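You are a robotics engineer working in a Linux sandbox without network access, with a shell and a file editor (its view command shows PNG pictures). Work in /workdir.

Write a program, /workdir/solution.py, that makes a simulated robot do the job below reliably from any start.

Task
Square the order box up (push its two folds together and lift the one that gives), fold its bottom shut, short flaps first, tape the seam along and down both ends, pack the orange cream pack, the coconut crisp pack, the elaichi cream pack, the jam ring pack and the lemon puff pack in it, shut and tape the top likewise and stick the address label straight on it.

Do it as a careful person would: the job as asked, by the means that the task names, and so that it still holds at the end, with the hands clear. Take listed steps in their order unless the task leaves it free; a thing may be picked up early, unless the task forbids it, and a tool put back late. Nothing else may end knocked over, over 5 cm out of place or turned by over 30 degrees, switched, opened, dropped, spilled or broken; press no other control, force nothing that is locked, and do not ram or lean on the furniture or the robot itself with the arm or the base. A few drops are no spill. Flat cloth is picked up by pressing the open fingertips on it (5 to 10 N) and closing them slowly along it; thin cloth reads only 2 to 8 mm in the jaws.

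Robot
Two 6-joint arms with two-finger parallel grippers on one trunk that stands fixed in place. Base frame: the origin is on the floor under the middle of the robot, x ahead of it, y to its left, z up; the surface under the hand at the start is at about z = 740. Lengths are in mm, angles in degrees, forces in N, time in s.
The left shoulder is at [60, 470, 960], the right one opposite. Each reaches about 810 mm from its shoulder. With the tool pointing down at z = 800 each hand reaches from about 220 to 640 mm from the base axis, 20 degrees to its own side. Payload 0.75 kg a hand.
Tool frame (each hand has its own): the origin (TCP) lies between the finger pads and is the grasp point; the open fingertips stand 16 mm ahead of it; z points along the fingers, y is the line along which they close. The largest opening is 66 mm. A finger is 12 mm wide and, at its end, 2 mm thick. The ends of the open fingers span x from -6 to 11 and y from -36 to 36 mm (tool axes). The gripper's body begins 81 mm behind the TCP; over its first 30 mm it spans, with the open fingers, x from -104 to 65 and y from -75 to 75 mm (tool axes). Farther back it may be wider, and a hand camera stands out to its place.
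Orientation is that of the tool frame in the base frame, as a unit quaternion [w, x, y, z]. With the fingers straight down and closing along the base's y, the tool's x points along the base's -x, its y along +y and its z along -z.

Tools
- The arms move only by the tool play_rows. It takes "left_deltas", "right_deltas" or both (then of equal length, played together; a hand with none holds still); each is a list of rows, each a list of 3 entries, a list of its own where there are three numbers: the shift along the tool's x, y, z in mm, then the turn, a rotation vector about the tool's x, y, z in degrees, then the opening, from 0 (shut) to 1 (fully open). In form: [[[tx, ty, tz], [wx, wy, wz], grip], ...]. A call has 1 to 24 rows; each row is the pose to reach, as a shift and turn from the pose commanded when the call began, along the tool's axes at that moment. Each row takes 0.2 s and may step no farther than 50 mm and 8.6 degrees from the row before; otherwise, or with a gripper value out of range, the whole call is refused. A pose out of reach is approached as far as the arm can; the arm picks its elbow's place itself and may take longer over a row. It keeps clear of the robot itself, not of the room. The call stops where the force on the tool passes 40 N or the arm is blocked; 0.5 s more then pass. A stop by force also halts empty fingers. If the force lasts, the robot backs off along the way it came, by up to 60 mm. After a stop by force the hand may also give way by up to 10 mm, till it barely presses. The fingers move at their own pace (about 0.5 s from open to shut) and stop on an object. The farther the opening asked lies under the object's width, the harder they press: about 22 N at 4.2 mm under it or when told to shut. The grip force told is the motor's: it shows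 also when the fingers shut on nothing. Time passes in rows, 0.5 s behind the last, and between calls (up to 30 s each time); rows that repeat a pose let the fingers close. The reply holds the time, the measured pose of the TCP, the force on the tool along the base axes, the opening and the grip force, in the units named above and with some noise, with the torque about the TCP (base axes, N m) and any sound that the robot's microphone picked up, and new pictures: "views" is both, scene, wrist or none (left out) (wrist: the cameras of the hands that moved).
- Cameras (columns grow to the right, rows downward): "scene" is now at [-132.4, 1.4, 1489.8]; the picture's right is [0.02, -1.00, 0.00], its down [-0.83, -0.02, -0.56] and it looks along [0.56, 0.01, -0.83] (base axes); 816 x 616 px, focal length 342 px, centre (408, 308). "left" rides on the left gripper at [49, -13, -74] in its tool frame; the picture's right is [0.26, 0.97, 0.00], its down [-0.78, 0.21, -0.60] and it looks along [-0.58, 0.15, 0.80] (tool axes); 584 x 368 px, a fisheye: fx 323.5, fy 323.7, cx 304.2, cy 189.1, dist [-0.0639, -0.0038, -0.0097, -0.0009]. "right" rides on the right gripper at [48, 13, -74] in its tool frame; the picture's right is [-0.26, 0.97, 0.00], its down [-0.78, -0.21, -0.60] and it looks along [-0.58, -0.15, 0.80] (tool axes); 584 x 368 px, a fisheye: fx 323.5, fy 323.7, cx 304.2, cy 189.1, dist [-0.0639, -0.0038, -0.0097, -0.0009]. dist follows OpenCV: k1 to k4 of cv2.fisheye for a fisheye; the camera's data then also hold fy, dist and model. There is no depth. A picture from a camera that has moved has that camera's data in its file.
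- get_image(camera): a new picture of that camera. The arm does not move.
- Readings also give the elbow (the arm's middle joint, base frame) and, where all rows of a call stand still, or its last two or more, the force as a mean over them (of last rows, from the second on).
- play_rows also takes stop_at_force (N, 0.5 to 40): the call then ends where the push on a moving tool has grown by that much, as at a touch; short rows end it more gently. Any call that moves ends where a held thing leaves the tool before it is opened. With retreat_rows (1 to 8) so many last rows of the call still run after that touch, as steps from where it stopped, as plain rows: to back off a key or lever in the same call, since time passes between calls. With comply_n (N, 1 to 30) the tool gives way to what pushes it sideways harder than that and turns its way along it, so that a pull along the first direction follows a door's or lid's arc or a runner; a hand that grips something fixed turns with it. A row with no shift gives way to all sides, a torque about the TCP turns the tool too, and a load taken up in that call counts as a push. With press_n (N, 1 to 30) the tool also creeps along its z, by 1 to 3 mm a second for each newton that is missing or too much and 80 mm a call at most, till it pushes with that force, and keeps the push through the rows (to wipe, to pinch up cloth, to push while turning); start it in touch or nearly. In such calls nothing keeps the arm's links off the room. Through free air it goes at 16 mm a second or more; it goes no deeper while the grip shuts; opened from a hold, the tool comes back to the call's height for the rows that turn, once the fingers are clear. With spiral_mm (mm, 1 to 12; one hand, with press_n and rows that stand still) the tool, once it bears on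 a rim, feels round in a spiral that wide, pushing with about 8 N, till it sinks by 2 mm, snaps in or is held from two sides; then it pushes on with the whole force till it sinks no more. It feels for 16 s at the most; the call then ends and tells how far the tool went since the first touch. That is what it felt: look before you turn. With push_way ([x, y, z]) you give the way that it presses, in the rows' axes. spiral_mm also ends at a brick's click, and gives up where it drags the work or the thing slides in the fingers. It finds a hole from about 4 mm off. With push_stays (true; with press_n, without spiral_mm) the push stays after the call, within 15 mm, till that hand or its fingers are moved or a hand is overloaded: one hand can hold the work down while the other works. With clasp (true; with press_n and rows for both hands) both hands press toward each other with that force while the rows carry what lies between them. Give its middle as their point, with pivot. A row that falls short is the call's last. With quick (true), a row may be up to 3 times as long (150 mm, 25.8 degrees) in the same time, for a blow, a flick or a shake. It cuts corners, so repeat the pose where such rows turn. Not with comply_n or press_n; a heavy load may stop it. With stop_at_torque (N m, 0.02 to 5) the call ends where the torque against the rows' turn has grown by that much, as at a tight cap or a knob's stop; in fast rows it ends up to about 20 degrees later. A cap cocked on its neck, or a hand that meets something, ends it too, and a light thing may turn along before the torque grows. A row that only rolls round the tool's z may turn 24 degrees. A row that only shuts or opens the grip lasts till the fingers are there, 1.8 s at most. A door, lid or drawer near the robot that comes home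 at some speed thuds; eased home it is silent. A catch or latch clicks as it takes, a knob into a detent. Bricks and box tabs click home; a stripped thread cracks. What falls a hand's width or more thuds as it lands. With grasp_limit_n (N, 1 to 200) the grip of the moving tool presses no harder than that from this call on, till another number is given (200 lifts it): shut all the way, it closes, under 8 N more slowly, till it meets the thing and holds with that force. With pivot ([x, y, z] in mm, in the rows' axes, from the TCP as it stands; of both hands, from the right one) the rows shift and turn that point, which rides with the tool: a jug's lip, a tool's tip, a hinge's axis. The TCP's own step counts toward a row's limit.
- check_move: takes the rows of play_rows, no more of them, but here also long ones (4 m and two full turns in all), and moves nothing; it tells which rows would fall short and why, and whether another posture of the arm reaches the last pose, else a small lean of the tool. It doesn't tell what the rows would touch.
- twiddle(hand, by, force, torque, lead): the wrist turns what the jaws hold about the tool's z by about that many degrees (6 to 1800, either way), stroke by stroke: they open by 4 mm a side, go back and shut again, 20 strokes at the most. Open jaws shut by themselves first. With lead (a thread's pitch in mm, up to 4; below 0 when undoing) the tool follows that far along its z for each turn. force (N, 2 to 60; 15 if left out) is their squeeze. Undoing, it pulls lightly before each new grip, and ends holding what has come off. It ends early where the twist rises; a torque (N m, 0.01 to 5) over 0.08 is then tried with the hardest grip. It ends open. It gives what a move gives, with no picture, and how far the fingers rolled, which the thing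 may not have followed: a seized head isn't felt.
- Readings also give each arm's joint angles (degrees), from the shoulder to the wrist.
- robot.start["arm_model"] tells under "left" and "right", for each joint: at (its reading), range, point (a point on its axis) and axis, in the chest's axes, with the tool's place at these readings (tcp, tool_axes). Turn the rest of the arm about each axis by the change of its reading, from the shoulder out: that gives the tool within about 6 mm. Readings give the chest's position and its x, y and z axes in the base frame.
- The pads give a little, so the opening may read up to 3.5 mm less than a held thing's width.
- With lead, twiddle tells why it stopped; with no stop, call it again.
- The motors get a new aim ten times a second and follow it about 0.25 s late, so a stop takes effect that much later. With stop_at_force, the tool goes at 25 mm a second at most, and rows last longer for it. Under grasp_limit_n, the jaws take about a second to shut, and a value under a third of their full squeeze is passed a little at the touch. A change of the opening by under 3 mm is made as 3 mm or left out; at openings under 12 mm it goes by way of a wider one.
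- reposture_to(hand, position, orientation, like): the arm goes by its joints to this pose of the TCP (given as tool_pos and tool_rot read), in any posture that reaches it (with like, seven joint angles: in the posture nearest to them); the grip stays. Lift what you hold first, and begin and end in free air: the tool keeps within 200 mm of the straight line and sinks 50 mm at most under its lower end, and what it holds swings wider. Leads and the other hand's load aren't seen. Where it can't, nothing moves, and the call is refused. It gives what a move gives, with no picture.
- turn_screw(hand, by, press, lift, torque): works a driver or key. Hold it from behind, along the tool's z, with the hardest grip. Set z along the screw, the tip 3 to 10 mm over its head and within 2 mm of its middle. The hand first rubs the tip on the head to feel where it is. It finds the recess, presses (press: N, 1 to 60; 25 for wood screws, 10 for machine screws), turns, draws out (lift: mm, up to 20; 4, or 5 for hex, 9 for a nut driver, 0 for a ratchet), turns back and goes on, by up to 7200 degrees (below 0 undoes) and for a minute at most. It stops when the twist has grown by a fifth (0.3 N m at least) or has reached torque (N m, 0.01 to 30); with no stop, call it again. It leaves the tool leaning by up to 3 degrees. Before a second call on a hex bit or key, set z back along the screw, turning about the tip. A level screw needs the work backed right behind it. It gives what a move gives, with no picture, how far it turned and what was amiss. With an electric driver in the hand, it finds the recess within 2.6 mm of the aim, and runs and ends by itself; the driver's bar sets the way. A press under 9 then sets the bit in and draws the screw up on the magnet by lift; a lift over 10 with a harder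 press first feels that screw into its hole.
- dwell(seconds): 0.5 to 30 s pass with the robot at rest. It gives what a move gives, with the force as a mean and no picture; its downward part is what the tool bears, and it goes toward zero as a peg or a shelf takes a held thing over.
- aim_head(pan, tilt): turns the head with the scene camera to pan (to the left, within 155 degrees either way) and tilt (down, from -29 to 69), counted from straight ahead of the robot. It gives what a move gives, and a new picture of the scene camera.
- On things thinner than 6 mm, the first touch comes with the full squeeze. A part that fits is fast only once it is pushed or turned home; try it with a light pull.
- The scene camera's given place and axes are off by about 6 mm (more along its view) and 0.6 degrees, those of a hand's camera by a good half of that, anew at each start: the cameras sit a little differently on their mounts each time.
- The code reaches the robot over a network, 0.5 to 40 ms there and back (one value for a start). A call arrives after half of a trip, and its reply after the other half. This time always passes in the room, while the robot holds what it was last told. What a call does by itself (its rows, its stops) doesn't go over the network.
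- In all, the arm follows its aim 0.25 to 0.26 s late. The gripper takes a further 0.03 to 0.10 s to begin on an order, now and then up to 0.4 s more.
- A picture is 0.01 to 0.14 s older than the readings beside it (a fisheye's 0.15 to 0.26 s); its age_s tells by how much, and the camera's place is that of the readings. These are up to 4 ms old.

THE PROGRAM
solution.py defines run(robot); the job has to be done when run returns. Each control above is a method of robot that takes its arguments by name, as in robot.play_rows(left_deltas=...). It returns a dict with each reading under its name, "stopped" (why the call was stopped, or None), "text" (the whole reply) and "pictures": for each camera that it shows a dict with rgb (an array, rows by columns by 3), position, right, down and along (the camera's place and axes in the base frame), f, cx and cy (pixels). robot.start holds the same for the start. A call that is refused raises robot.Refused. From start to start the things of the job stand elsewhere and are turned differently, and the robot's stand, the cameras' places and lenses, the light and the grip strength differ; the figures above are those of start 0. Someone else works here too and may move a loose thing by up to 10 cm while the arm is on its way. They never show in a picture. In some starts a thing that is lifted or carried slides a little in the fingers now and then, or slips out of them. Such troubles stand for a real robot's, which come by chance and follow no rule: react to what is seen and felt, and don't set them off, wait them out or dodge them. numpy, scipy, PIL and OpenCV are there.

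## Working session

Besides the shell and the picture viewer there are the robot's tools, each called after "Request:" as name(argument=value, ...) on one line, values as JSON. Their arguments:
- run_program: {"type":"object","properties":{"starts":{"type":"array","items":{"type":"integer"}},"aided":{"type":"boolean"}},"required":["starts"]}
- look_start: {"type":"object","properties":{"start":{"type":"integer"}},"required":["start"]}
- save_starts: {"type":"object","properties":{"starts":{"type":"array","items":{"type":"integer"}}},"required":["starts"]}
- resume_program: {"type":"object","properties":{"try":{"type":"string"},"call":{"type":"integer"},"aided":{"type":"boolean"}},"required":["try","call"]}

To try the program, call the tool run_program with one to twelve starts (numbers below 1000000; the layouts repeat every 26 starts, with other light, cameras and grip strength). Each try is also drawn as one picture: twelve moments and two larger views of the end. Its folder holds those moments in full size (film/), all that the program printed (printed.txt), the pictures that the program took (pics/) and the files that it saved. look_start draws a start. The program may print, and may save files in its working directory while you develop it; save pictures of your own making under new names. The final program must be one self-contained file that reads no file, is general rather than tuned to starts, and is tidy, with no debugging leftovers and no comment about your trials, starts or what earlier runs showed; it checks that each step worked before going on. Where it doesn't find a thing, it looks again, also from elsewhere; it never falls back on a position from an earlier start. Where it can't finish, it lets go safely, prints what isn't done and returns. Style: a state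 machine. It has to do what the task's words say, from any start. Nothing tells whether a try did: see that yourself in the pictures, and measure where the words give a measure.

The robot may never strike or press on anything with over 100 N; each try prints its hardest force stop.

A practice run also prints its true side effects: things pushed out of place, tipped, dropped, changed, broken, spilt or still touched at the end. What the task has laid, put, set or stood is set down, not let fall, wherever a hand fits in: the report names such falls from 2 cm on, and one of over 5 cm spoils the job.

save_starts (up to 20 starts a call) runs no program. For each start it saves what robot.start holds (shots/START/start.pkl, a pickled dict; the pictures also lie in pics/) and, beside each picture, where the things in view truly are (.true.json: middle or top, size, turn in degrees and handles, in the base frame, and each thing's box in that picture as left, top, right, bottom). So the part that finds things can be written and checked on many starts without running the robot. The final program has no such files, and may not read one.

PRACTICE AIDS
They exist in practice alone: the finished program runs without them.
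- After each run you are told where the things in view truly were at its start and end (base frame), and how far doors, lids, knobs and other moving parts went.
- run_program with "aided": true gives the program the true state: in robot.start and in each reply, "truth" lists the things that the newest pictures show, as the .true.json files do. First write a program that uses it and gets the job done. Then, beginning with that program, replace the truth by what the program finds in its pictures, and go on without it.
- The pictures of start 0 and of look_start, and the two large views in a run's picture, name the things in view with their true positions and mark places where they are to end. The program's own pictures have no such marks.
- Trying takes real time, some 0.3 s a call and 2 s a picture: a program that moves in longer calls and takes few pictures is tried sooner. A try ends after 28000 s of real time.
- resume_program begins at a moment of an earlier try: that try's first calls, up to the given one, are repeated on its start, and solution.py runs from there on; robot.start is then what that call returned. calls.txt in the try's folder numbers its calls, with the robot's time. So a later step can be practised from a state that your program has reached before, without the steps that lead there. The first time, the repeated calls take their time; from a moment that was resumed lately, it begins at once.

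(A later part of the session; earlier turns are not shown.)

```bash
cd /workdir && cat src/h_job.py
```

```text
# ------------------------------------------------------------------ the job

# Where the box is worked on (x, y, yaw), and where the gun waits meanwhile.
FLAT_SITE, ROLL_SITE, FOLD_SITE, TAPE_SITE = (405, -45, 90), (388, -30, 90), (376, -111, 136), (382, -113, 143)
PACK_SITE, LABEL_SITE = (383, 40, 90), (400, 60, 90)
GUN_PARK, GUN_REFUGE = Place(vec(585, -470, GUN_LEVEL), 25.0), Place(vec(470, -460, GUN_LEVEL), 25.0)
# For each pack: where along the box it goes down, where it is laid, and the level that it lies on.
PACK_SLOTS = ((-50, -50, 8), (12, -48, 8), (14, 14, 4), (-49, -49, 52), (12, 12, 48))
LABEL_OFF_SEAM = -46.0
TRIES = 8


class Job:
    """The state machine. Each state looks at how things are, does its step, checks it and names the next state."""

    def __init__(self, robot):
        self.body = Body(robot)
        self.left, self.right = self.body.arms
        self.box = Box(440, 130, 90, LYING, shear=2)
        self.edges = self.label = self.gun = self.gun_home = self.gun_seat = None
        self.packs, self.bare = {}, []
        self.gun_hangs, self.gun_misses = False, 0
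        self.tries, self.attempt = Counter(), 0
        self.to_do = ['square the box up', 'shut and tape its bottom', *(f'pack the {name}' for name in PACKS),
                      'shut and tape its top', 'stick the label on', 'put the tape gun back']

    def run(self, state=None):
        state = state or self.survey
        while state:
            self.attempt = self.tries[state.__name__, len(self.to_do)]
            self.tries[state.__name__, len(self.to_do)] += 1
            if self.attempt >= TRIES:
                return self.give_up()
            try:
                state = state()
            except Trouble as trouble:
                print(f'{state.__name__}: {trouble}')
                self.withdraw()
        print('The box is packed, taped and labelled.')

    def done(self, step):
        if step in self.to_do:
            self.to_do.remove(step)

    def withdraw(self):
        """Takes the hands up and away; one that holds the flaps down stays."""
        for arm in self.body.arms:
            if arm.holds != 'flaps':
                with suppress(Trouble):
                    if arm.holds is None:
                        self.body.grip(arm, min(1, max(arm.grip, (arm.opening + 14) / 66)))
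                    p, R = arm.goal
                    if clearance(self.body, arm, arm.goal_q) < 30:
                        self.body.lift_off(arm, Z * 10 - R[:, 2] * 15, Z * max(40, 990 - p[2]) - R[:, 2] * 25)
                if arm.holds not in ('gun', 'handle'):
                    with suppress(Trouble):
                        self.rest(arm)

    def rest(self, *arms):
        for arm in arms or self.body.arms:
            travel(self.body, arm, REST[arm.name])

    def give_up(self):
        with suppress(Trouble):
            if self.left.holds == 'flaps':
                self.left.hold(None)
            self.withdraw()
            self.put_gun_aside()
            self.rest()
        print('Not done:', ', '.join(self.to_do))

    # ---- looking

    def seek(self, what, finder):
        """Finds a thing with the head's camera or, failing that, with the cameras of free hands."""
        found = finder(self.body.look())
        free = [arm for arm in self.body.arms if arm.holds is None and not arm.push.any()]
        if found is None and free:
            self.rest(*free)
            found = finder(self.body.look())
        for arm in free:
            for q in SURVEY[arm.name][:4]:
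                if found is not None:
                    break
                if clearance(self.body, arm, vec(*q)) > 30:
                    travel(self.body, arm, vec(*q))
                    found = finder(self.body.look(arm))
                    self.rest(arm)
        if found is None:
            raise Trouble(f'{what} is not to be seen')
        return found

    def expect(self, box):
        self.box, self.body.blocks['box'] = box, box.block

    def see_box(self, *others):
        """Finds the box, in the shape that it should have or in one of these others."""
        def finder(view):
            self.edges = EdgeMap(view)
            for swing in (33, 90)[:1 if self.box.roll == LYING else 2]:
                box = max((self.edges.search(box, 136, swing) for box in (self.box, *others)), key=self.edges.rate)
                if box.is_at(self.box.site, 25, 10):
                    break
            return box if self.edges.clarity(box) > (0.075 if box.is_at(self.box.site, 15, 4) else 0.115) else None

        self.expect(self.seek('the box', finder))
        return self.box

    def see_flaps(self, *which):
        self.expect(self.edges.settle(self.edges.fit_flaps(self.box, self.box.end, which)))
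        return [getattr(self.box, self.box.end)[i] for i in which]

    def see_gun(self):
        self.gun = self.seek('the tape gun', find_gun)
        self.body.blocks['gun'] = Block(self.gun.p, GUN_SIZE, self.gun.axes)

    def see_pack(self, name):
        """Finds a pack on the tray or the table or, if it has slipped out of the hand, in the box."""
        def finder(view):
            keep_off = [block for key, block in self.body.blocks.items() if key not in PACKS]
            return find_pack(view, name, (210, -300), (800, 620), PACK_LEVEL, keep_off)

        pack = finder(self.body.look())
        if pack is None and self.box.roll == UPRIGHT and self.attempt:
            pack = self.pack_in_box(name, peek(self.body, self.left, self.box.centre, -Z, 330), PACK_LEVEL + 25)
        self.packs[name] = pack = pack or self.seek(f'the {name}', finder)
        self.body.blocks[name] = Block(pack.p, (140, 50, 50), pack.axes)
        return pack

    def pack_in_box(self, name, view, level):
        pack = find_pack(view, name, self.box.centre - 160, self.box.centre + 160, level)
        return pack if pack and self.box.block.distance(pack.p) < 0 else None

    def see_from_both_sides(self, what, arm, place, finder):
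        """Finds a long thing at whatever height it lies, from two pictures taken across it; gives these too."""
        way = unit((place.p - arm.shoulder) * (1, 1, 0)) * 0.25 - Z
        views = [peek(self.body, arm, place.p, way + place.axes[:, 1] * side, 330) for side in (-0.22, 0.22)]
        found = [finder(view, low=place.p - 160, high=place.p + 160) for view in views]
        if None in found:
            raise Trouble(f'{what} is not to be seen from above')
        eyes = np.array([view.p for view in views])
        return Place(triangulate(eyes, np.array([unit(seen.p - eye) for seen, eye in zip(found, eyes)])), found[1].yaw), views

    def confirm(self, what, arm, shape, place, mm):
        """Makes sure that a thing still lies under the hand that is about to take it."""
        seen, share = fit_place(self.body.look(arm), shape, place, 0.2)
        if share < 0.15 or np.any(np.abs((seen.p - place.p) @ place.axes) > (20, mm, 1)):
            raise Trouble(f'{what} has been moved')
        return seen

    def approach(self, routes):
        """Brings hands to the starts of their routes and makes sure that the box is still where it was."""
        for arm, route in routes.items():
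            if route[0][2] is not None and abs(route[0][2] - arm.grip) > 0.01:
                self.body.grip(arm, route[0][2], wait=1)
            reach(self.body, arm, route)
        edges = EdgeMap(self.body.look())
        found = edges.search(self.box, 112, 18)
        if not found.is_at(self.box.site, 7, 3) and edges.rate(found) > edges.rate(self.box) + 25:
            self.expect(found)
            raise Trouble('the box has been moved')

    def approach_both(self, *pairs):
        self.approach(dict(zip(self.body.arms, zip(*pairs))))

    # ---- moving the box

    def place_box(self, site, mm, degrees):
        """Brings the box to a site in the way that suits its shape."""
        for _ in range(4):
            box = self.box
            if box.is_at(site, mm, degrees):
                return
            move = self.drag_box if box.roll == LYING else self.carry_box if max(getattr(box, box.end)) < 45 else self.slide_box
            move(box, site)
            self.expect(box.at(site))
            self.see_shear() if box.roll == LYING else self.see_box()
        if not self.box.is_at(site, 2 * mm, 2 * degrees):
            raise Trouble('the box does not go to its site')

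    def carry_box(self, box, site):
        body, there = self.body, box.at(site)
        way = [on_flap_tops(box.at(site, part), 0, 12) for part in np.linspace(0, 1, 8)]
        self.approach_both(on_flap_tops(box, 0.6, 50), on_flap_tops(box, 0.6), *way)
        body.both(on_flap_tops(box, 0.6, 15), on_flap_tops(box, 0.6), step=15)
        body.both(on_flap_tops(box, 0), wait=4)
        if min(arm.opening for arm in body.arms) < 0.5:
            raise Trouble('a hand has missed its flap')
        packed = len(PACKS) - len(self.packs)
        self.left.hold(None, 1 + 0.5 * packed)
        self.right.hold(None, 1 + 0.7 * packed)
        try:
            body.both(*way, step=15, spin=4)
            body.both(on_flap_tops(there, 0), step=6)
        finally:
            for arm in body.arms:
                arm.hold(None)
        body.both(on_flap_tops(there, 0), wait=1)
        body.both(on_flap_tops(there, 0.6), wait=3)
        body.both(on_flap_tops(there, 0.6, 15), on_flap_tops(there, 0.6, 55))

    def drag_box(self, box, site):
        there, shears = box.at(site), np.linspace(box.shear, 2, int(box.shear / 10) + 1)
        way = [on_flat(box.at(site, part), 2, 8) for part in np.linspace(0, 1, 8)]
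        down, up = [on_flat(box, shear) for shear in shears], [on_flat(there, shear) for shear in shears[::-1]]
        self.approach_both(on_flat(box, box.shear, 0, 40), *down, *way, *up)
        self.body.both(*down, way[0], step=10, wait=1)
        drags = [3 * unit(end[0] - start[0] + 1e-3) for start, end in zip(way[0], way[-1])]
        self.body.both(*[[(p, R, grip, push + drag) for (p, R, grip, push), drag in zip(pair, drags)] for pair in way],
                       way[-1], *up, on_flat(there, box.shear, 0, 60), step=12, spin=3)

    def slide_box(self, box, site):
        there = box.at(site)
        way = [on_corners(box.at(site, part), 6) for part in np.linspace(0, 1, 8)]
        self.approach_both(on_corners(box, 0, 16, 55), on_corners(box, 0, 16), *way)
        self.body.both(on_corners(box, 0, 16), on_corners(box), way[0], step=10, wait=1)
        self.body.both(*way, step=12, spin=3)
        self.body.both(on_corners(there), on_corners(there, 0, 12), on_corners(there, 0, 12, 55), step=12)

    def roll_box(self, roll, site):
        """Clasps the box by its ends, turns it about its length and sets it down at a site."""
        body, box = self.body, self.box
        there = replace(box.at(site), roll=roll)
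        start, end = (each.centre + each.axes[:, 2] * 14 * (box.bottom == SHUT) for each in (box, there))
        first = 180 if box.roll == LYING else 0
        last, over = first + roll - box.roll, np.append((start + end)[:2] / 2, 930)
        dips = [15 * cosd(angle) ** 2 for angle in (first, last)]

        def hands(x, y, z, *more):
            return on_ends(vec(x, y, z), *more)

        keys = [(*start, box.yaw, first, dips[0], 10), (*start[:2], 925, box.yaw, first, 3, 10),
                (*over, (box.yaw + there.yaw) / 2, (first + last) / 2, 0, 10), (*end[:2], 920, there.yaw, last, 0, 10),
                (*(end + Z * 30), there.yaw, last, dips[1] * 0.7, 10), (*(end - Z * 3), there.yaw, last, dips[1] * 0.8, 10)]
        beside, after = hands(*keys[0][:6], 0, 30), hands(*keys[-1][:6], 0, 25)
        way = sweep(hands, keys, 8)
        self.approach_both([raised(pose, Z * 60) for pose in beside], beside, *way)
        body.both(beside)
        body.both(hands(*keys[0][:6], 0, 3), hands(*keys[0]), step=10, wait=2)
        body.both(*way, step=15)
        self.expect(there)
        body.both(hands(*keys[-1][:6]), after, step=10)
        body.both([raised(pose, Z * 100 - pose[1][:, 2] * 15) for pose in after])

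    # ---- the gun

    def take_gun(self):
        body, arm = self.body, self.right
        self.put_gun_aside()
        gun = find_gun(body.look())
        if self.gun_misses > 1 or gun is None or self.gun_grasp(gun) is None:
            self.fetch_gun()
            gun = self.seek('the tape gun', find_gun)
        self.gun, body.blocks['gun'] = gun, Block(gun.p, GUN_SIZE, gun.axes)
        self.gun_misses += 1
        body.grip(arm, 0.75, wait=1)
        p, R = on_handle(gun)
        travel(body, arm, arm.solve(p + Z * 90, R, self.gun_grasp(gun)))
        body.glide(arm, arm.solve(p + Z * 48, R), 1)
        seen = self.confirm('the tape gun', arm, GUN_SHAPE, gun, 12)
        p = p + R[:, 1] * ((seen.p - gun.p) @ R[:, 1])
        for height in (24, 6, 3, 0.5, -2):              # as deep as the table and the gun's base plate allow
            body.glide(arm, arm.solve(p + Z * height, R), 1)
            if arm.force[2] > 7:
                for back in (10, 4):
                    body.glide(arm, arm.solve(p + Z * (height + back), R), 1)
                break
        body.grip(arm, 0, wait=4)
        if not 15 < arm.opening < 28:
            body.grip(arm, 0.75)
            raise Trouble('the handle of the tape gun is not in the jaws')
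        del body.blocks['gun']
        self.gun_misses = 0
        self.hold_gun(GUN_SEAT)
        body.glide(arm, arm.solve(p + Z * 60, R), 2)
        if arm.opening < 12:
            raise Trouble('the tape gun has slipped out')

    def gun_grasp(self, gun):
        """Joint angles for the working grasp of the gun, or None where the hand has no room for it."""
        arm, (p, R) = self.right, on_handle(gun)
        q = max(postures(arm.shoulder, p, R), key=joint_room, default=None)
        if q is None or joint_room(q) < 4 or not postures(arm.shoulder, p + Z * 90, R):
            return None
        points, radii = outline(arm, q)
        return q if min((self.body.blocks[key].distance(points) - radii).min() for key in ('box', 'feeder')) > 0 else None

    def fetch_gun(self):
        """Lifts a gun that lies badly by the end of its handle, so that it hangs, and lays it down roll up in the open."""
        body, arm = self.body, self.right
        handle, views = self.see_from_both_sides('the tape gun', arm, self.seek('the tape gun', find_handle), find_handle)
        p, R = fit_fallen_gun(views, handle)
        ahead, on_edge = unit(R[:, 0] * (1, 1, 0)), abs(R[2, 1]) > 0.7
        left = np.sign(R[:, 2 if on_edge else 1] @ np.cross(Z, ahead))
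        body.grip(arm, 0.85, wait=1)
        body.blocks['gun'] = Block(p + R @ (46 * X), GUN_SIZE - 96 * X, R)
        options = []
        for spot, slant, tilt in lattice((-115, -95, -80), range(-40, 51, 10), range(-30, 31, 10)):
            for side in (1, -1):
                pose = pinch(p + R @ (spot, *HANDLE[1:]), ahead, side, slant, tilt)
                options += [(abs(tilt) + abs(slant - 10) / 3 + spot / 2 + 30 * (side != left), spot, slant, side, pose, q)
< truncated lines 304-619 >
...x, *folding[0]), *(pair[1] for pair in way)]})
        body.both(*way, step=10)
        body.go(left, *bend, step=10)
        body.go(right, pinning_short_flap(box, 90, 6, 25), pinning_short_flap(box, 94, 16, 25), step=7)
        body.call('dwell', seconds=12)
        body.go(left, *[on_short_flap(box, 1, *key) for key in SHORT_RETURN], step=15)
        self.expect(replace(box, top=(0, 88, 0, 90)))
        for arm, side in ((left, -1), (right, 1)):
            if arm is right:
                body.lift_off(right, Z * 25, Z * 110 - along * 50)
            long = partial(on_long_flap, box, side)
            way = sweep(long, LONG_FOLD)
            body.grip(arm, way[0][2], wait=1)
            reach(body, arm, [raised(long(0, 0, 17), Z * 40), long(0, 0, 17), *way])
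            body.go(arm, long(0, 0, 17))
            body.go(arm, long(0, 0), *way[:5], step=10)

    def hold_seam(self):
        """Puts the left hand astride the seam, unless it is there."""
        pose = on_long_flap(self.box, -1, 90, 15)
        if self.left.holds == 'flaps' and self.left.grip > 0.5:
            return
        if self.left.holds == 'flaps':
            self.body.lift_off(self.left, Z * 25)
            self.body.go(self.left, raised(pose, Z * 25))
        else:
            self.approach({self.left: [raised(pose, Z * 60), pose]})
        self.body.go(self.left, raised(pose, FREE), pose, step=10)
        self.left.hold('flaps')

    def release_flaps(self):
        if self.left.holds == 'flaps':
            self.left.hold(None)
            self.body.lift_off(self.left, Z * 50)
        self.rest(self.left)

    def lay_tape(self, stretch, rips):
        """Lays a stretch if it is still bare, a second time if too little tape is heard to come off; tells if it caught."""
        for again in (0, 1):
            hover, *keys = stretch(8 + 2 * again)
            self.roll_tape(hover)
            if stretch is up_first_end:
                self.see_gun_in_hand()
            elif stretch is not down_last_end:
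                self.see_roller()
            if stretch not in self.bare:
                return True
            if stretch is onto_seam:                    # the push on the first end has twisted the roller back
                keys = [(spot + 19 * (up_first_end in self.bare) + 8 * again, *more) for spot, *more in keys]
            self.body.heard = ''
            if stretch is down_last_end:
                self.touch_last_end((-5, 5)[(self.attempt + again) % 2], 8 + 2 * again)
            if self.roll_tape(*keys) and self.body.heard.count('rip') >= rips:
                return True
        return False

    def touch_last_end(self, highest, force):
        """Presses the roller on the last end just under its edge: lower each time that it runs onto the lid instead."""
        for height in range(highest, highest - 37, -12):
            self.roll_tape((166, height, 66), (148, height, 68, -force))
            if self.right.felt @ self.box.level_axes[0] < -3:
                break
            self.roll_tape((148, 22, 64), (172, 22, 62))

    def tape_seam(self):
        body, right = self.body, self.right
        self.put_gun_aside()
        if not self.see_box().is_at(TAPE_SITE, 50, 6):
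            self.release_flaps()
            if getattr(self.see_box(self.box.ajar), self.box.end) != SHUT:
                return self.present_box
            self.place_box(TAPE_SITE, 15, 3)
        self.hold_seam()
        self.take_gun()
        box = self.see_box()
        if self.gun_sag(self.edges.view) > 21:
            raise Trouble('the tape gun has slid down in the jaws')
        self.turn_gun(hanging=True)
        self.lay_tape(up_first_end, 1)
        if not self.lay_tape(onto_seam, 2):
            raise Trouble('the tape has not caught on the flaps')
        self.roll_tape((-50, 36, -10))
        body.lift_off(self.left, Z * 20)
        body.go(self.left, beside_seam(box, gap=25))
        body.go(self.left, beside_seam(box), beside_seam(box, 18), step=10)
        body.glide(right, postures(right.shoulder, *self.roller(-50, 40, 24)[:2])[1], 5)
        self.lay_tape(along_seam, 3)
        self.roll_tape((124, 36, 50))
        self.lay_tape(down_last_end, 1)
        self.roll_tape((208, 30, 48), (208, 70, 45))
        return self.check_tape

    def check_tape(self):
        self.release_flaps()
        self.put_gun_aside()
        self.rest()
        if getattr(self.see_box(self.box.ajar), self.box.end) != SHUT:
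            print('The flaps have sprung open.')
            return self.present_box
        if not self.box.is_at(TAPE_SITE, 50, 12):
            self.place_box(TAPE_SITE, 15, 3)
            self.rest()
            self.see_box()
        box, top, (along, across) = self.box, self.edges.view, self.box.level_axes
        seam = np.outer(range(-118, 120, 4), along)
        end = peek(self.body, self.right, box.lid - 134 * along - 20 * Z, along - Z * 0.9, 220)
        self.rest()
        down = np.outer(range(12, 42, 3), -Z)
        spots = {up_first_end: (end, down - 134 * along), onto_seam: (top, seam[:18]), along_seam: (top, seam[18:]),
                 down_last_end: (top, down + 134 * along)}
        self.bare = [stretch for stretch, (view, points) in spots.items()
                     if np.count_nonzero(~taped(view, box.lid + points, across)) > 1]
        if self.bare:
            print('Tape is missing:', ', '.join(stretch.__name__.replace('_', ' ') for stretch in self.bare))
            return self.tape_seam
        self.done(f'shut and tape its {box.end}')
        return self.stand_upright if box.end == 'bottom' else self.take_label

    def stand_upright(self):
        if self.see_box(replace(self.box, roll=UPRIGHT)).roll != UPRIGHT:
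            self.place_box(ROLL_SITE, 25, 6)
            self.roll_box(UPRIGHT, PACK_SITE)
            self.rest()
            if self.see_box(replace(self.box, roll=BOTTOM_UP)).roll != UPRIGHT:
                raise Trouble('the box has not turned')
        return self.pack

    def pack(self):
        body, arm = self.body, self.left
        name = next(iter(self.packs))
        down, spot, level = PACK_SLOTS[list(PACKS).index(name)]
        if arm.holds != 'pack' or arm.opening < 39:
            arm.hold(None)
            self.see_box()
            self.place_box(PACK_SITE, 25, 6)
            self.rest(self.right)
            self.take_pack(name)
        if arm.holds:
            inside, height = partial(in_box, self.see_box()), level + 33
            way = [inside(max(down, -10), 255), inside(down, height + 50), inside(down, height + 4), inside(spot, height + 4),
                   inside(spot, height)]
            self.approach({arm: way})
            body.go(arm, way[1])
            body.go(arm, *way[2:], step=10)
            if arm.opening < 39:
                raise Trouble(f'the {name} has slipped out')
            arm.hold(None)
            body.grip(arm, 0.8)
            body.go(arm, inside(spot, height + 50), step=15)
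            body.go(arm, inside(max(spot, -10), 255))
            if self.pack_in_box(name, body.look(arm), PACK_LEVEL + level) is None:
                raise Trouble(f'the {name} is not in the box')
        del self.packs[name]
        self.done(f'pack the {name}')
        return self.pack if self.packs else self.present_box

    def take_pack(self, name):
        body, arm = self.body, self.left
        pack = self.see_pack(name)
        in_the_box = self.box.block.distance(pack.p) < 0
        if self.attempt or in_the_box:                  # a pack that has fallen may lie on top of others
            pack, _ = self.see_from_both_sides(f'the {name}', arm, pack, partial(find_pack, name=name, level=pack.p[2]))
            pack = Place(np.append(pack.p[:2], max(pack.p[2], PACK_LEVEL)), pack.yaw)
        body.grip(arm, 0.87, wait=1)
        lift = self.come_to_pack_in_box(pack) if in_the_box else self.come_to_pack(name, pack)
        del body.blocks[name]
        if lift is None:
            print(f'The {name} has fallen into the box and stays as it lies.')
            return
        body.grip(arm, 0.55)
        if not 39 < arm.opening < 54:
            body.grip(arm, 0.87)
            body.go(arm, *lift)
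            raise Trouble(f'the {name} is not in the jaws')
        level = on_pack(FREE, X)[1]
        arm.hold('pack', 1.2, PACK_GRASP, PACK_GRASP, PACK_GRASP + (PACK_SHAPE - Z * 13) @ level, -level[2])
        body.go(arm, lift[0], step=10)
        body.go(arm, *lift[1:])

    def come_to_pack(self, name, pack):
        """Puts the open left hand round a pack, leaning away from the box if need be; gives the way up from there."""
        def route(pack, way, tilt):
            grasp, high = pack.p + Z * 13, vec(min(pack.p[0], 520), pack.p[1], PACK_LEVEL + 228)
            down = [on_pack(grasp + turn(way * tilt) @ shift, way, None, tilt) for shift in (Z * 107 + way * 60, Z * 42, FREE, Z * 30)]
            return down + [on_pack(grasp + turn(way * tilt) @ Z * 70, way, None, tilt), on_pack(high, way, None, tilt / 2)]

        def room(way, tilt):
            with suppress(Trouble):
                poses = route(pack, way, tilt)
                points = outline(arm, arm.solve(*poses[2][:2], posture_for(arm, poses)))[0]
                return min(self.box.block.distance(points).min(), 8) - abs(tilt) / 4 + way @ (-0.5, 1, 0)
            return -np.inf

        body, arm = self.body, self.left
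        way, tilt = max(((pack.axes[:, 0] * side, tilt) for side in (1, -1) for tilt in (0, 14, -14, 28, -28)), key=lambda v: room(*v))
        reach(body, arm, route(pack, way, tilt))
        seen = find_pack(body.look(arm), name, pack.p - 100, pack.p + 100, pack.p[2])
        if seen is None or np.linalg.norm(seen.p - pack.p) > 25:
            raise Trouble(f'the {name} has been moved')
        way = seen.axes[:, 0] * np.sign(seen.axes[:, 0] @ way)
        _, over, grasp, *lift = route(Place(seen.p + way * ((pack.p - seen.p) @ way), seen.yaw), way, tilt)
        body.go(arm, over)
        self.confirm(f'the {name}', arm, [(PACKS[name], PACK_SHAPE)], seen, 7)
        body.go(arm, grasp, step=12)
        return lift

    def come_to_pack_in_box(self, pack):
        """The same for a pack that has fallen into the box; gives None where the hand does not fit in."""
        box, twist = self.box, wrap(pack.yaw - self.box.yaw - 90, 180)
        spot, aside = box.level_axes @ (pack.p - box.centre)
        spot += (aside + 10) * np.tan(np.radians(twist))
        if abs(spot) > 62 or abs(twist) > 30:
            return None
        height, twist = pack.p[2] - TABLE + 13, np.clip(twist / 2, -8, 8)
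        lift = [in_box(box, spot, height + 50, None, twist), in_box(box, np.clip(spot, -10, 30), 255)]
        grasp = in_box(box, spot, height, None, twist)
        self.approach({self.left: [*lift[::-1], grasp]})
        self.body.go(self.left, lift[0])
        self.body.go(self.left, grasp, step=10)
        return lift

    def take_label(self):
        body, arm = self.body, self.right
        self.see_box()
        self.place_box(LABEL_SITE, 25, 8)
        self.rest()
        label = self.seek('the label', find_label)
        way = label.axes[:, 0]
        edge = label.p - way * 44
        route = [on_label(edge + Z * up - way * back, way, 22, 0.35) for back, up in ((40, 25), (25, 0), (0, 0), (50, 56), (70, 160))]
        body.grip(arm, 0.35, wait=1)
        reach(body, arm, route)
        body.go(arm, route[1], step=10)
        body.go(arm, route[2], step=6)
        body.grip(arm, 0, wait=4)
        arm.hold('label', corners=lattice((-38, 38), (0, -35), (20, 115)))
        body.go(arm, route[3][:2], step=5)
        body.go(arm, route[4][:2])
        return self.stick_label

    def stick_label(self):
        body, left, right = self.body, self.left, self.right
        box = self.see_box()
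        along, across = box.level_axes
        middle = box.lid + across * LABEL_OFF_SEAM

        def edge(spot, height, grip=None):
            return on_label(middle + along * spot + Z * height, along, 30, grip)

        def finger(spot, aside, force=0.0, gap=0.0):
            return touch(middle + along * spot + across * aside + Z * gap, frame(lean(along, 28), across), HEEL, 0.3, -Z * force)

        arc = [edge(57 - np.sqrt(102 ** 2 - height ** 2), height) for height in (65, 55, 45, 30, 15, 6)]
        self.approach({right: [edge(-28, 110), *arc, edge(-85, 60)], left: [finger(60, 0, gap=110), finger(35, 0), finger(-52, 0)]})
        body.go(right, edge(-28, 80), step=10)
        body.go(right, *arc, step=5, wait=1)
        body.go(left, finger(45, 0, gap=20))
        body.go(left, finger(45, 0), finger(45, 0, 6), finger(0, 0, 6), step=8)
        body.go(right, edge(-45, 8, 0.2), wait=3)
        right.hold(None)
        body.go(right, edge(-75, 8), step=4)
        body.go(right, edge(-100, 60))
        self.rest(right)
        for aside in (0, 22, -22):
            body.go(left, finger(0, aside, gap=8), finger(0, aside), *[finger(spot, aside, 6) for spot in (0, -52, 52)],
                    finger(52, aside), finger(52, aside, gap=8), step=10)
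        body.lift_off(left, Z * 60)
        self.rest()
        self.done('stick the label on')
        return self.return_gun

    def return_gun(self):
        self.take_gun()
        self.put_gun(self.gun_home)
        self.rest()
        self.see_gun()
        if np.linalg.norm(self.gun.p - self.gun_home.p) > 25 or abs(wrap(self.gun.yaw - self.gun_home.yaw)) > 12:
            raise Trouble('the tape gun is not back in its place')
        self.done('put the tape gun back')
        return None


# Angle, force, and distance from the crease and from the flap, along the way of a folding hand.
SHORT_FOLD = [(0, 0, 66, 15), (0, 0, 66, 0), (45, 3.5, 62, 0), (90, 4, 58, 0)]
OVERBEND = [(115, 4.5, 58, 0), (145, 5, 58, 0)]
SHORT_RETURN = [(115, 2), (90, 0), (70, 0), (45, 0, 80), (15, 0, 115)]
LONG_FOLD = [(0, 0), (20, 4.5), (48, 5.5), (70, 6), (85, 7), (90, 7)]


# The stretches of the tape. A key is where the roller is along and over the lid, the gun's slope, and its pushes.
def up_first_end(force):
    return [(-172, 34, -15), (-172, 30, -15), (-172, -42, -15), (-146, -42, -15, 3), *[(-124, height, -15, force) for height in (-42, -22, 8)],
            (-152, 8, -15), (-152, 34, -10)]


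def onto_seam(force):
    pressing = [(spot, 12, -10, 0, force) for spot in (-116, -88, -60)]
    return [(-116, 34, -10), (-116, 30, -10), (-116, 16, -10), *pressing, (-60, 12, -10), (-60, 36, -10)]


def along_seam(force):
    pressing = [(spot, 12, slope, 0, force) for spot, slope in ((-62, 24), (-10, 25), (35, 27), (90, 38), (137, 48))]
    return [(-55, 34, 24), (-62, 30, 24), (-62, 16, 24), *pressing, (130, 16, 50), (126, 36, 50)]


def down_last_end(force):
    return [(172, 28, 60), (148, -40, 68, -force), (176, -40, 60), (180, 0, 58)]


def run(robot):
    Job(robot).run()
```

```bash
cd /workdir && sed -n 296,625p src/h_job.py
```

```text
        left = np.sign(R[:, 2 if on_edge else 1] @ np.cross(Z, ahead))
        body.grip(arm, 0.85, wait=1)
        body.blocks['gun'] = Block(p + R @ (46 * X), GUN_SIZE - 96 * X, R)
        options = []
        for spot, slant, tilt in lattice((-115, -95, -80), range(-40, 51, 10), range(-30, 31, 10)):
            for side in (1, -1):
                pose = pinch(p + R @ (spot, *HANDLE[1:]), ahead, side, slant, tilt)
                options += [(abs(tilt) + abs(slant - 10) / 3 + spot / 2 + 30 * (side != left), spot, slant, side, pose, q)
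                            for q in postures(arm.shoulder, *pose[:2])
                            if joint_room(q) > 10 and q[2] > 40 and arm.torque(q)[1] < MOST_TORQUE - 2]
        options = (option for option in sorted(options, key=lambda option: option[0]) if clearance(body, arm, option[-1]) > 4)
        _, spot, slant, side, (grasp, tool, *_), q = next(options, [None] * 4 + [[None] * 2, None])
        if q is None:
            raise Trouble('the tape gun is out of reach')
        body.blocks['gun'] = Block(p, GUN_SIZE, R)
        travel(body, arm, arm.solve(grasp - tool[:, 2] * 80, tool, q))
        body.glide(arm, q, 4)
        body.grip(arm, 0, wait=4)
        if not 15 < arm.opening < 42:
            body.grip(arm, 0.85)
            raise Trouble('the handle of the tape gun is not in the jaws')
        del body.blocks['gun']
        arm.hold('handle', 4.5, PINCH, PINCH)
        try:
            length = 153 - spot
            over = GUN_REFUGE.p + Z * (length + 20)
            for part in np.linspace(0, 1, 11):          # straight up, as far as the reach allows
                top = pinch(np.append((grasp + (over - grasp) * part)[:2], over[2]), ahead, side, slant)
                if np.linalg.norm(top[0] - HAND * top[1][:, 2] - arm.shoulder) < 570:
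                    break
            body.glide(arm, arm.solve(*top[:2]), 5)
            body.glide(arm, arm.solve(*pinch(over, ahead, side, 0)[:2], vec(0, 0, 90, 0, 90, 0)), 3)
            self.lay_gun_down(spot, side * left, on_edge)
        finally:
            arm.hold(None)
        self.gun_misses = 0
        self.rest(arm)

    def lay_gun_down(self, spot, side, on_edge):
        """Lets the hanging gun's far end trail on the table till the gun lies; one held by its faces is tipped over."""
        body, arm, length = self.body, self.right, 153 - spot
        ahead, end = GUN_REFUGE.axes[:, 0], GUN_REFUGE.p + GUN_REFUGE.axes @ (spot, HANDLE[1], 4 + 50 * on_edge)
        over = arm.goal[0] + arm.goal[1] @ PINCH
        body.glide(arm, arm.solve(*pinch(over, ahead, side, 10)[:2], vec(0, 0, 90, 0, 90, 0)), 4)
        for angle in range(0, 91, 15):
            drag = max(0, 1 - angle / 30)
            point = end + ahead * (length * (1 - sind(angle)) + 70 * drag) + Z * ((length - 28) * cosd(angle) + 20 * drag)
            body.glide(arm, arm.solve(*pinch(point, ahead, side, GUN_SLANT)[:2]), 1 + (angle == 0))
        p, R, *_ = pinch(end, ahead, side, GUN_SLANT, 50 * on_edge)
        if on_edge:
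            body.glide(arm, arm.solve(p, R), 3)
        arm.hold(None)
        body.blocks['gun'] = Block(GUN_REFUGE.p, GUN_SIZE, GUN_REFUGE.axes)
        body.grip(arm, 0.9)
        body.glide(arm, arm.solve(p - R[:, 2] * 60 + Z * 40, R), 3)

    def hold_gun(self, seat):
        self.gun_seat, (middle, axes) = seat, gun_in_hand(*seat)
        corners = np.vstack([lattice((-153, -100, -40), (-30, -5), (-20, 20)), lattice((-20, 34, 90), (-48, 8, 62), (-29, 29)),
                             lattice((125, 153), (-62, -22), (-29, 29))])
        self.right.hold('gun', 4.5, middle + axes @ (25 * X), middle + axes @ ROLLER, middle + corners @ axes.T, -axes[:, 2])

    def gun_pose(self, seat):
        (p, R), (middle, axes) = self.right.pose, gun_in_hand(*seat)
        return p + R @ middle, R @ axes

    def gun_sag(self, view):
        """How far the roll of the gun, just lifted, has stayed behind the hand."""
        def pose(values):
            return self.gun.p + Z * (56 - values[0]), self.gun.axes

        return Silhouette(view, GUN_SHAPE, *pose([10]), 0.5).fit(pose, vec(12))[0][0]

    def see_gun_in_hand(self):
        """Measures how the gun sits in the jaws."""
        def pose(values):
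            return self.gun_pose(GUN_SEAT + (values[0], values[1], 0, values[2]))

        (slant, ahead, up), share = Silhouette(self.body.look(), HELD_GUN_SHAPE, *pose(FREE), 0.5).fit(pose, vec(4, 4, 2))
        if share < 0.1 or self.right.opening < 12 or slant > 12 or abs(up) > 16:
            raise Trouble('the tape gun has slipped')
        self.hold_gun(GUN_SEAT + (slant, ahead - np.clip(ahead, -5, 13), 0, up))

    def see_roller(self):
        """Measures the box, and how the gun has turned in the jaws, after a push."""
        view = self.body.look()
        self.expect(EdgeMap(view).settle(self.box))
        slant, _ = find_roller(view, lambda slant, aside: self.gun_pose(self.gun_seat + (slant, aside / 6, aside, 0)))
        self.hold_gun(self.gun_seat + (slant, 0, 0, 0))

    def put_gun(self, place):
        body, arm = self.body, self.right
        if self.gun_hangs:
            self.turn_gun(hanging=False)
        p, R = on_handle(place)
        q = max(postures(arm.shoulder, p + Z * 25, R), key=joint_room, default=None)
        travel(body, arm, arm.solve(p + Z * 85, R, q))
        body.glide(arm, q, 2)
        for height in (14, 8, 5, 3):
            body.glide(arm, arm.solve(p + Z * height, R), 1)
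            if arm.force[2] > 5:
                break
        arm.hold(None)
        self.gun, body.blocks['gun'] = place, Block(place.p, GUN_SIZE, place.axes)
        body.grip(arm, 0.75)
        body.glide(arm, arm.solve(p + Z * 90, R), 3)

    def put_gun_aside(self):
        if self.right.holds == 'gun':
            if self.right.opening > 12:
                self.put_gun(GUN_PARK if self.gun_hangs else self.gun)
            self.right.hold(None)
            self.gun_hangs = False
            self.rest(self.right)

    def turn_gun(self, hanging):
        """Turns the gun roller down, or back level, without its weight twisting it sideways in the jaws."""
        arm, self.gun_hangs = self.right, True
        stations = [(vec(530, -450, 925), turn(Z * yaw) @ frame(-Z, Y)) for yaw in (GUN_PARK.yaw, self.box.yaw - 270)]
        for p, R in (stations + [self.roller(-165, 50, -15)[:2]])[::1 if hanging else -1]:
            travel(self.body, arm, arm.solve(p, R, vec(0, 0, 90, 0, 90, 0)))
        self.gun_hangs = hanging

    def roller(self, spot, height, slope, wall=0.0, down=0.0):
        """The pose that puts the gun's roller over the seam, pushing on an end wall or downwards."""
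        (along, across), arm = self.box.level_axes, self.right
        point = self.box.lid + along * spot + across * 0.6 * wall + Z * (height + 2)
        for angle in slope + np.sign(20 - slope) * np.arange(0, 20, 2):
            ahead, aside = lean(along, angle), -along * cosd(angle) + Z * sind(angle)
            R = np.column_stack([ahead, aside, np.cross(ahead, aside)]) @ gun_in_hand(*self.gun_seat)[1].T
            pose = touch(point, R, arm.contact, 0, along * wall - Z * down)
            if np.linalg.norm(pose[0] - HAND * R[:, 2] - arm.shoulder) < 590:
                break
        return pose

    def roll_tape(self, *keys):
        """Rolls the gun through these roller poses, keeping up a downward push; tells whether it got to the last."""
        arm, sink = self.right, 0.0
        for key in keys:
            p, R, grip, push = self.roller(*key)
            for _ in range(4):
                self.body.go(arm, (p - Z * sink * (push[2] < 0), R, grip, push), step=8, wait=1)
                if push[2] == 0:
                    break
                if np.hypot(*arm.lag[:2]) > 14:         # the roller has left the lid or run against something
                    self.body.lift_off(arm, arm.lag, arm.lag + Z * 50)
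                    return False
                before, sink = sink, np.clip(sink - np.clip(arm.lag[2], -5, 5), -12, 15)
                if sink < before + 2:
                    break
        return True

    # ---- states

    def survey(self):
        body = self.body
        body.call('aim_head', pan=0, tilt=52)
        for arm in body.arms:
            body.swing(arm, REST[arm.name])
        views = [body.look()]
        for arm in body.arms:
            for q in SURVEY[arm.name]:
                body.swing(arm, vec(*q))
                views.append(body.look(arm))
            body.swing(arm, REST[arm.name])
        for name, arm in (('scene', None), ('left', self.left), ('right', self.right)):
            body.gains[name] = white_balance([view for view in views if view.arm is arm])
        calibrate(body, views, self.seek('the label', find_label).p)
        self.label = self.seek('the label', find_label)
        body.blocks['feeder'] = Block(self.label.p + vec(14, 0, -37), (145, 110, 76))
        body.blocks['leaflet'] = Block(self.label.p + vec(160, 330, 45), (180, 480, 240))
        self.see_box()
        self.see_gun()
        self.gun_home = self.gun
        for name in PACKS:
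            self.see_pack(name)
        return self.park_gun

    def park_gun(self):
        self.take_gun()
        self.put_gun(GUN_PARK)
        self.rest(self.right)
        self.see_gun()
        if np.linalg.norm(self.gun.p - GUN_PARK.p) > 60:
            raise Trouble('the tape gun is still in the way')
        return self.square_up

    def see_shear(self):
        box = self.see_box(*(replace(self.box, shear=shear) for shear in (2, 15, 27, 39, 51, 63, 76, 90)))
        for reach_degrees in (12, 4):
            box = self.edges.settle(self.edges.fit_shear(box, np.clip(box.shear + np.linspace(-1, 1, 9) * reach_degrees, 2, 135)))
        self.expect(box)
        return box

    def open_box(self, box):
        """Pushes the folds together, lifts the right one till the walls stand upright, and lets the box sink half way back."""
        body, along = self.body, box.level_axes[0]
        force = 21 + min(2 * self.attempt, 6)
        keys = [(2, force), (5, force), (10, force), (20, 15), (30, 10), (40, 6), (55, 4), (70, 4), (85, 4), (100, 3)]
        keys = [key for key in keys if key[0] > box.shear - 12]
        beside, touching = (on_folds(box, keys[0][0], 0, gap) for gap in (14, 0))
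        self.approach_both([raised(pose, Z * 60) for pose in beside], beside, *sweep(partial(on_folds, box), keys))
        body.both([raised(pose, Z * 10) for pose in beside], step=15)
        body.both(*[(left[:3] + (-2 * Z,), right) for left, right in (beside, touching)], step=5)
        for before, (shear, force) in zip(keys[:1] + keys, keys):
            body.both(*sweep(partial(on_folds, box), [before, (shear, force)]), step=12, wait=2 * (shear < 15))
            if (self.left.lag - self.right.lag) @ along > 20 or self.right.felt @ along < force - 10:
                break
        body.call('dwell', seconds=8)
        back = sweep(partial(on_folds, box), [(shear, 0, 0), (min(shear, 35), 0, 10)], 12)
        body.both(*back, [raised(pose, Z * 90 + side * along * 20) for pose, side in zip(back[-1], (1, -1))], step=12)
        self.expect(replace(box, shear=45))
        self.rest()
        if self.see_shear().shear < 22:
            raise Trouble('the fold does not give')

    def set_creases(self, box):
        """Bends the half open box well past square, so that it springs back to square."""
        body, along = self.body, box.level_axes[0]

        def hands(shear, force, gap=0.0):
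            return on_folds(box, shear, min(force, 3), gap / 2)[0], on_ridge(box, shear, force, gap, gap / 8)

        start, beside = box.shear, hands(box.shear, 0, 32)
        raising = sweep(hands, [(start, 2), ((start + 95) / 2, 3), (95, 6)], 6)
        bending = sweep(partial(on_ridge, box), [(95, 10), (105, 7), (115, 5), (135, 4)])
        self.approach({self.left: [raised(beside[0], Z * 60), beside[0], *(pair[0] for pair in raising)],
                       self.right: [raised(beside[1], Z * 50), beside[1], *(pair[1] for pair in raising), *bending]})
        body.both(beside, step=15)
        body.both(hands(start, 0), *raising, hands(95, 10), step=10)
        body.lift_off(self.left, along * 20 + Z * 20, along * 170 + Z * 150)
        body.go(self.right, *bending, step=10)
        body.call('dwell', seconds=min(15 + 5 * self.attempt, 30))
        body.go(self.right, *sweep(partial(on_ridge, box), [(135, 4), (105, 5), (90, 5)], 8), step=10)
        body.go(self.right, on_ridge(box, 90), on_ridge(box, 90, 0, 20, 8), step=5)
        body.go(self.right, on_ridge(box, 90, 0, 30, 80))
        self.expect(replace(box, shear=90))
        self.rest()

    def square_up(self):
        if self.see_shear().shear < 60:
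            self.place_box(FLAT_SITE, 20, 4)
        if self.box.shear < 22:
            self.open_box(self.box)
        if self.box.shear < 82:
            self.set_creases(self.box)
        if self.see_shear().shear < 82:
            raise Trouble(f'the box has sprung back to {self.box.shear:.0f} degrees')
        self.done('square the box up')
        return self.stand_bottom_up

    def stand_bottom_up(self):
        if self.see_box(replace(self.box, roll=BOTTOM_UP)).roll == LYING:
            self.roll_box(BOTTOM_UP, ROLL_SITE)
            self.rest()
            if self.see_box(replace(self.box, roll=LYING)).roll == LYING:
                raise Trouble('the box has not turned')
        self.expect(replace(self.box, shear=90))
        return self.present_box

    def present_box(self):
        self.see_box()
        self.place_box(FOLD_SITE, 10, 3)
        return self.shut_flaps

    def shut_flaps(self):
        body = self.body
        self.see_box(self.box.ajar)
        front, back, *short = self.see_flaps(0, 2, 1, 3)
        if max(front, back) < 35 and self.box.end == 'top':
            self.pin_short_flaps(self.box)
        else:
            if max(front, back) < 35 and min(short) < 80:
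                self.bend_short_flaps(self.box)
            self.start_long_flaps(self.box)
        box = self.box
        body.both(*sweep(partial(on_long_flaps, box), LONG_FOLD[1:]), step=10)
        body.call('dwell', seconds=10)
        body.go(self.left, on_long_flap(box, -1, 90, 15))
        self.left.hold('flaps')
        along, across = box.level_axes
        body.lift_off(self.right, Z * 30 + (across - along) * 10, Z * 70 + (across - along) * 40)
        self.expect(replace(box, **{box.end: SHUT}))
        self.rest(self.right)
        box = self.see_box()
        ajar = self.edges.fit_flaps(box, box.end, (0, 2), range(30, 96, 3))
        if self.edges.rate(ajar) > self.edges.rate(box) + 8 and min(getattr(ajar, box.end)) < 82:
            self.left.hold(None)
            self.expect(box.ajar)
            raise Trouble('the long flaps have not gone down')
        self.bare = [up_first_end, onto_seam, along_seam, down_last_end]
        return self.tape_seam

    def bend_short_flaps(self, box):
        """Bends both short flaps of the empty box well past shut, so that they stay."""
        def short(*values):
            return [on_short_flap(box, side, *values) for side in (1, -1)]

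        way = sweep(short, [(0, 0, 90, 25), *SHORT_FOLD, *OVERBEND])
        self.approach_both(short(0, 0, 90, 25), *way)
        self.body.both(*way, step=10)
        self.body.call('dwell', seconds=20)
        self.body.both(*[short(*key) for key in SHORT_RETURN], step=15)
        self.expect(replace(box, bottom=(0, 88, 0, 88)))
        self.rest()
        self.see_box()
        if min(self.see_flaps(1, 3)) < 78:
            raise Trouble('a short flap has sprung back')

    def start_long_flaps(self, box):
        beside, way = on_long_flaps(box, 0, 0, 17), sweep(partial(on_long_flaps, box), LONG_FOLD)
        self.approach_both([raised(pose, Z * 40) for pose in beside], beside, *way)
        self.body.both(beside)
        self.body.both(on_long_flaps(box, 0), *way[:5], step=10)

    def pin_short_flaps(self, box):
        """The packs are under the right short flap, so the right hand keeps it down till a long flap is over it."""
        body, left, right = self.body, self.left, self.right
        along = box.level_axes[0]
        folding = [(0, 0, 90, 25), *SHORT_FOLD]
        way = sweep(lambda *values: (on_short_flap(box, 1, *values), pinning_short_flap(box, *values)), folding)
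        bend = sweep(partial(on_short_flap, box, 1), [SHORT_FOLD[-1], *OVERBEND])
        self.approach({left: [on_short_flap(box, 1, *folding[0]), *(pair[0] for pair in way), *bend],
                       right: [pinning_short_flap(box, *folding[0]), *(pair[1] for pair in way)]})
        body.both(*way, step=10)
        body.go(left, *bend, step=10)
        body.go(right, pinning_short_flap(box, 90, 6, 25), pinning_short_flap(box, 94, 16, 25), step=7)
        body.call('dwell', seconds=12)
        body.go(left, *[on_short_flap(box, 1, *key) for key in SHORT_RETURN], step=15)
        self.expect(replace(box, top=(0, 88, 0, 90)))
```

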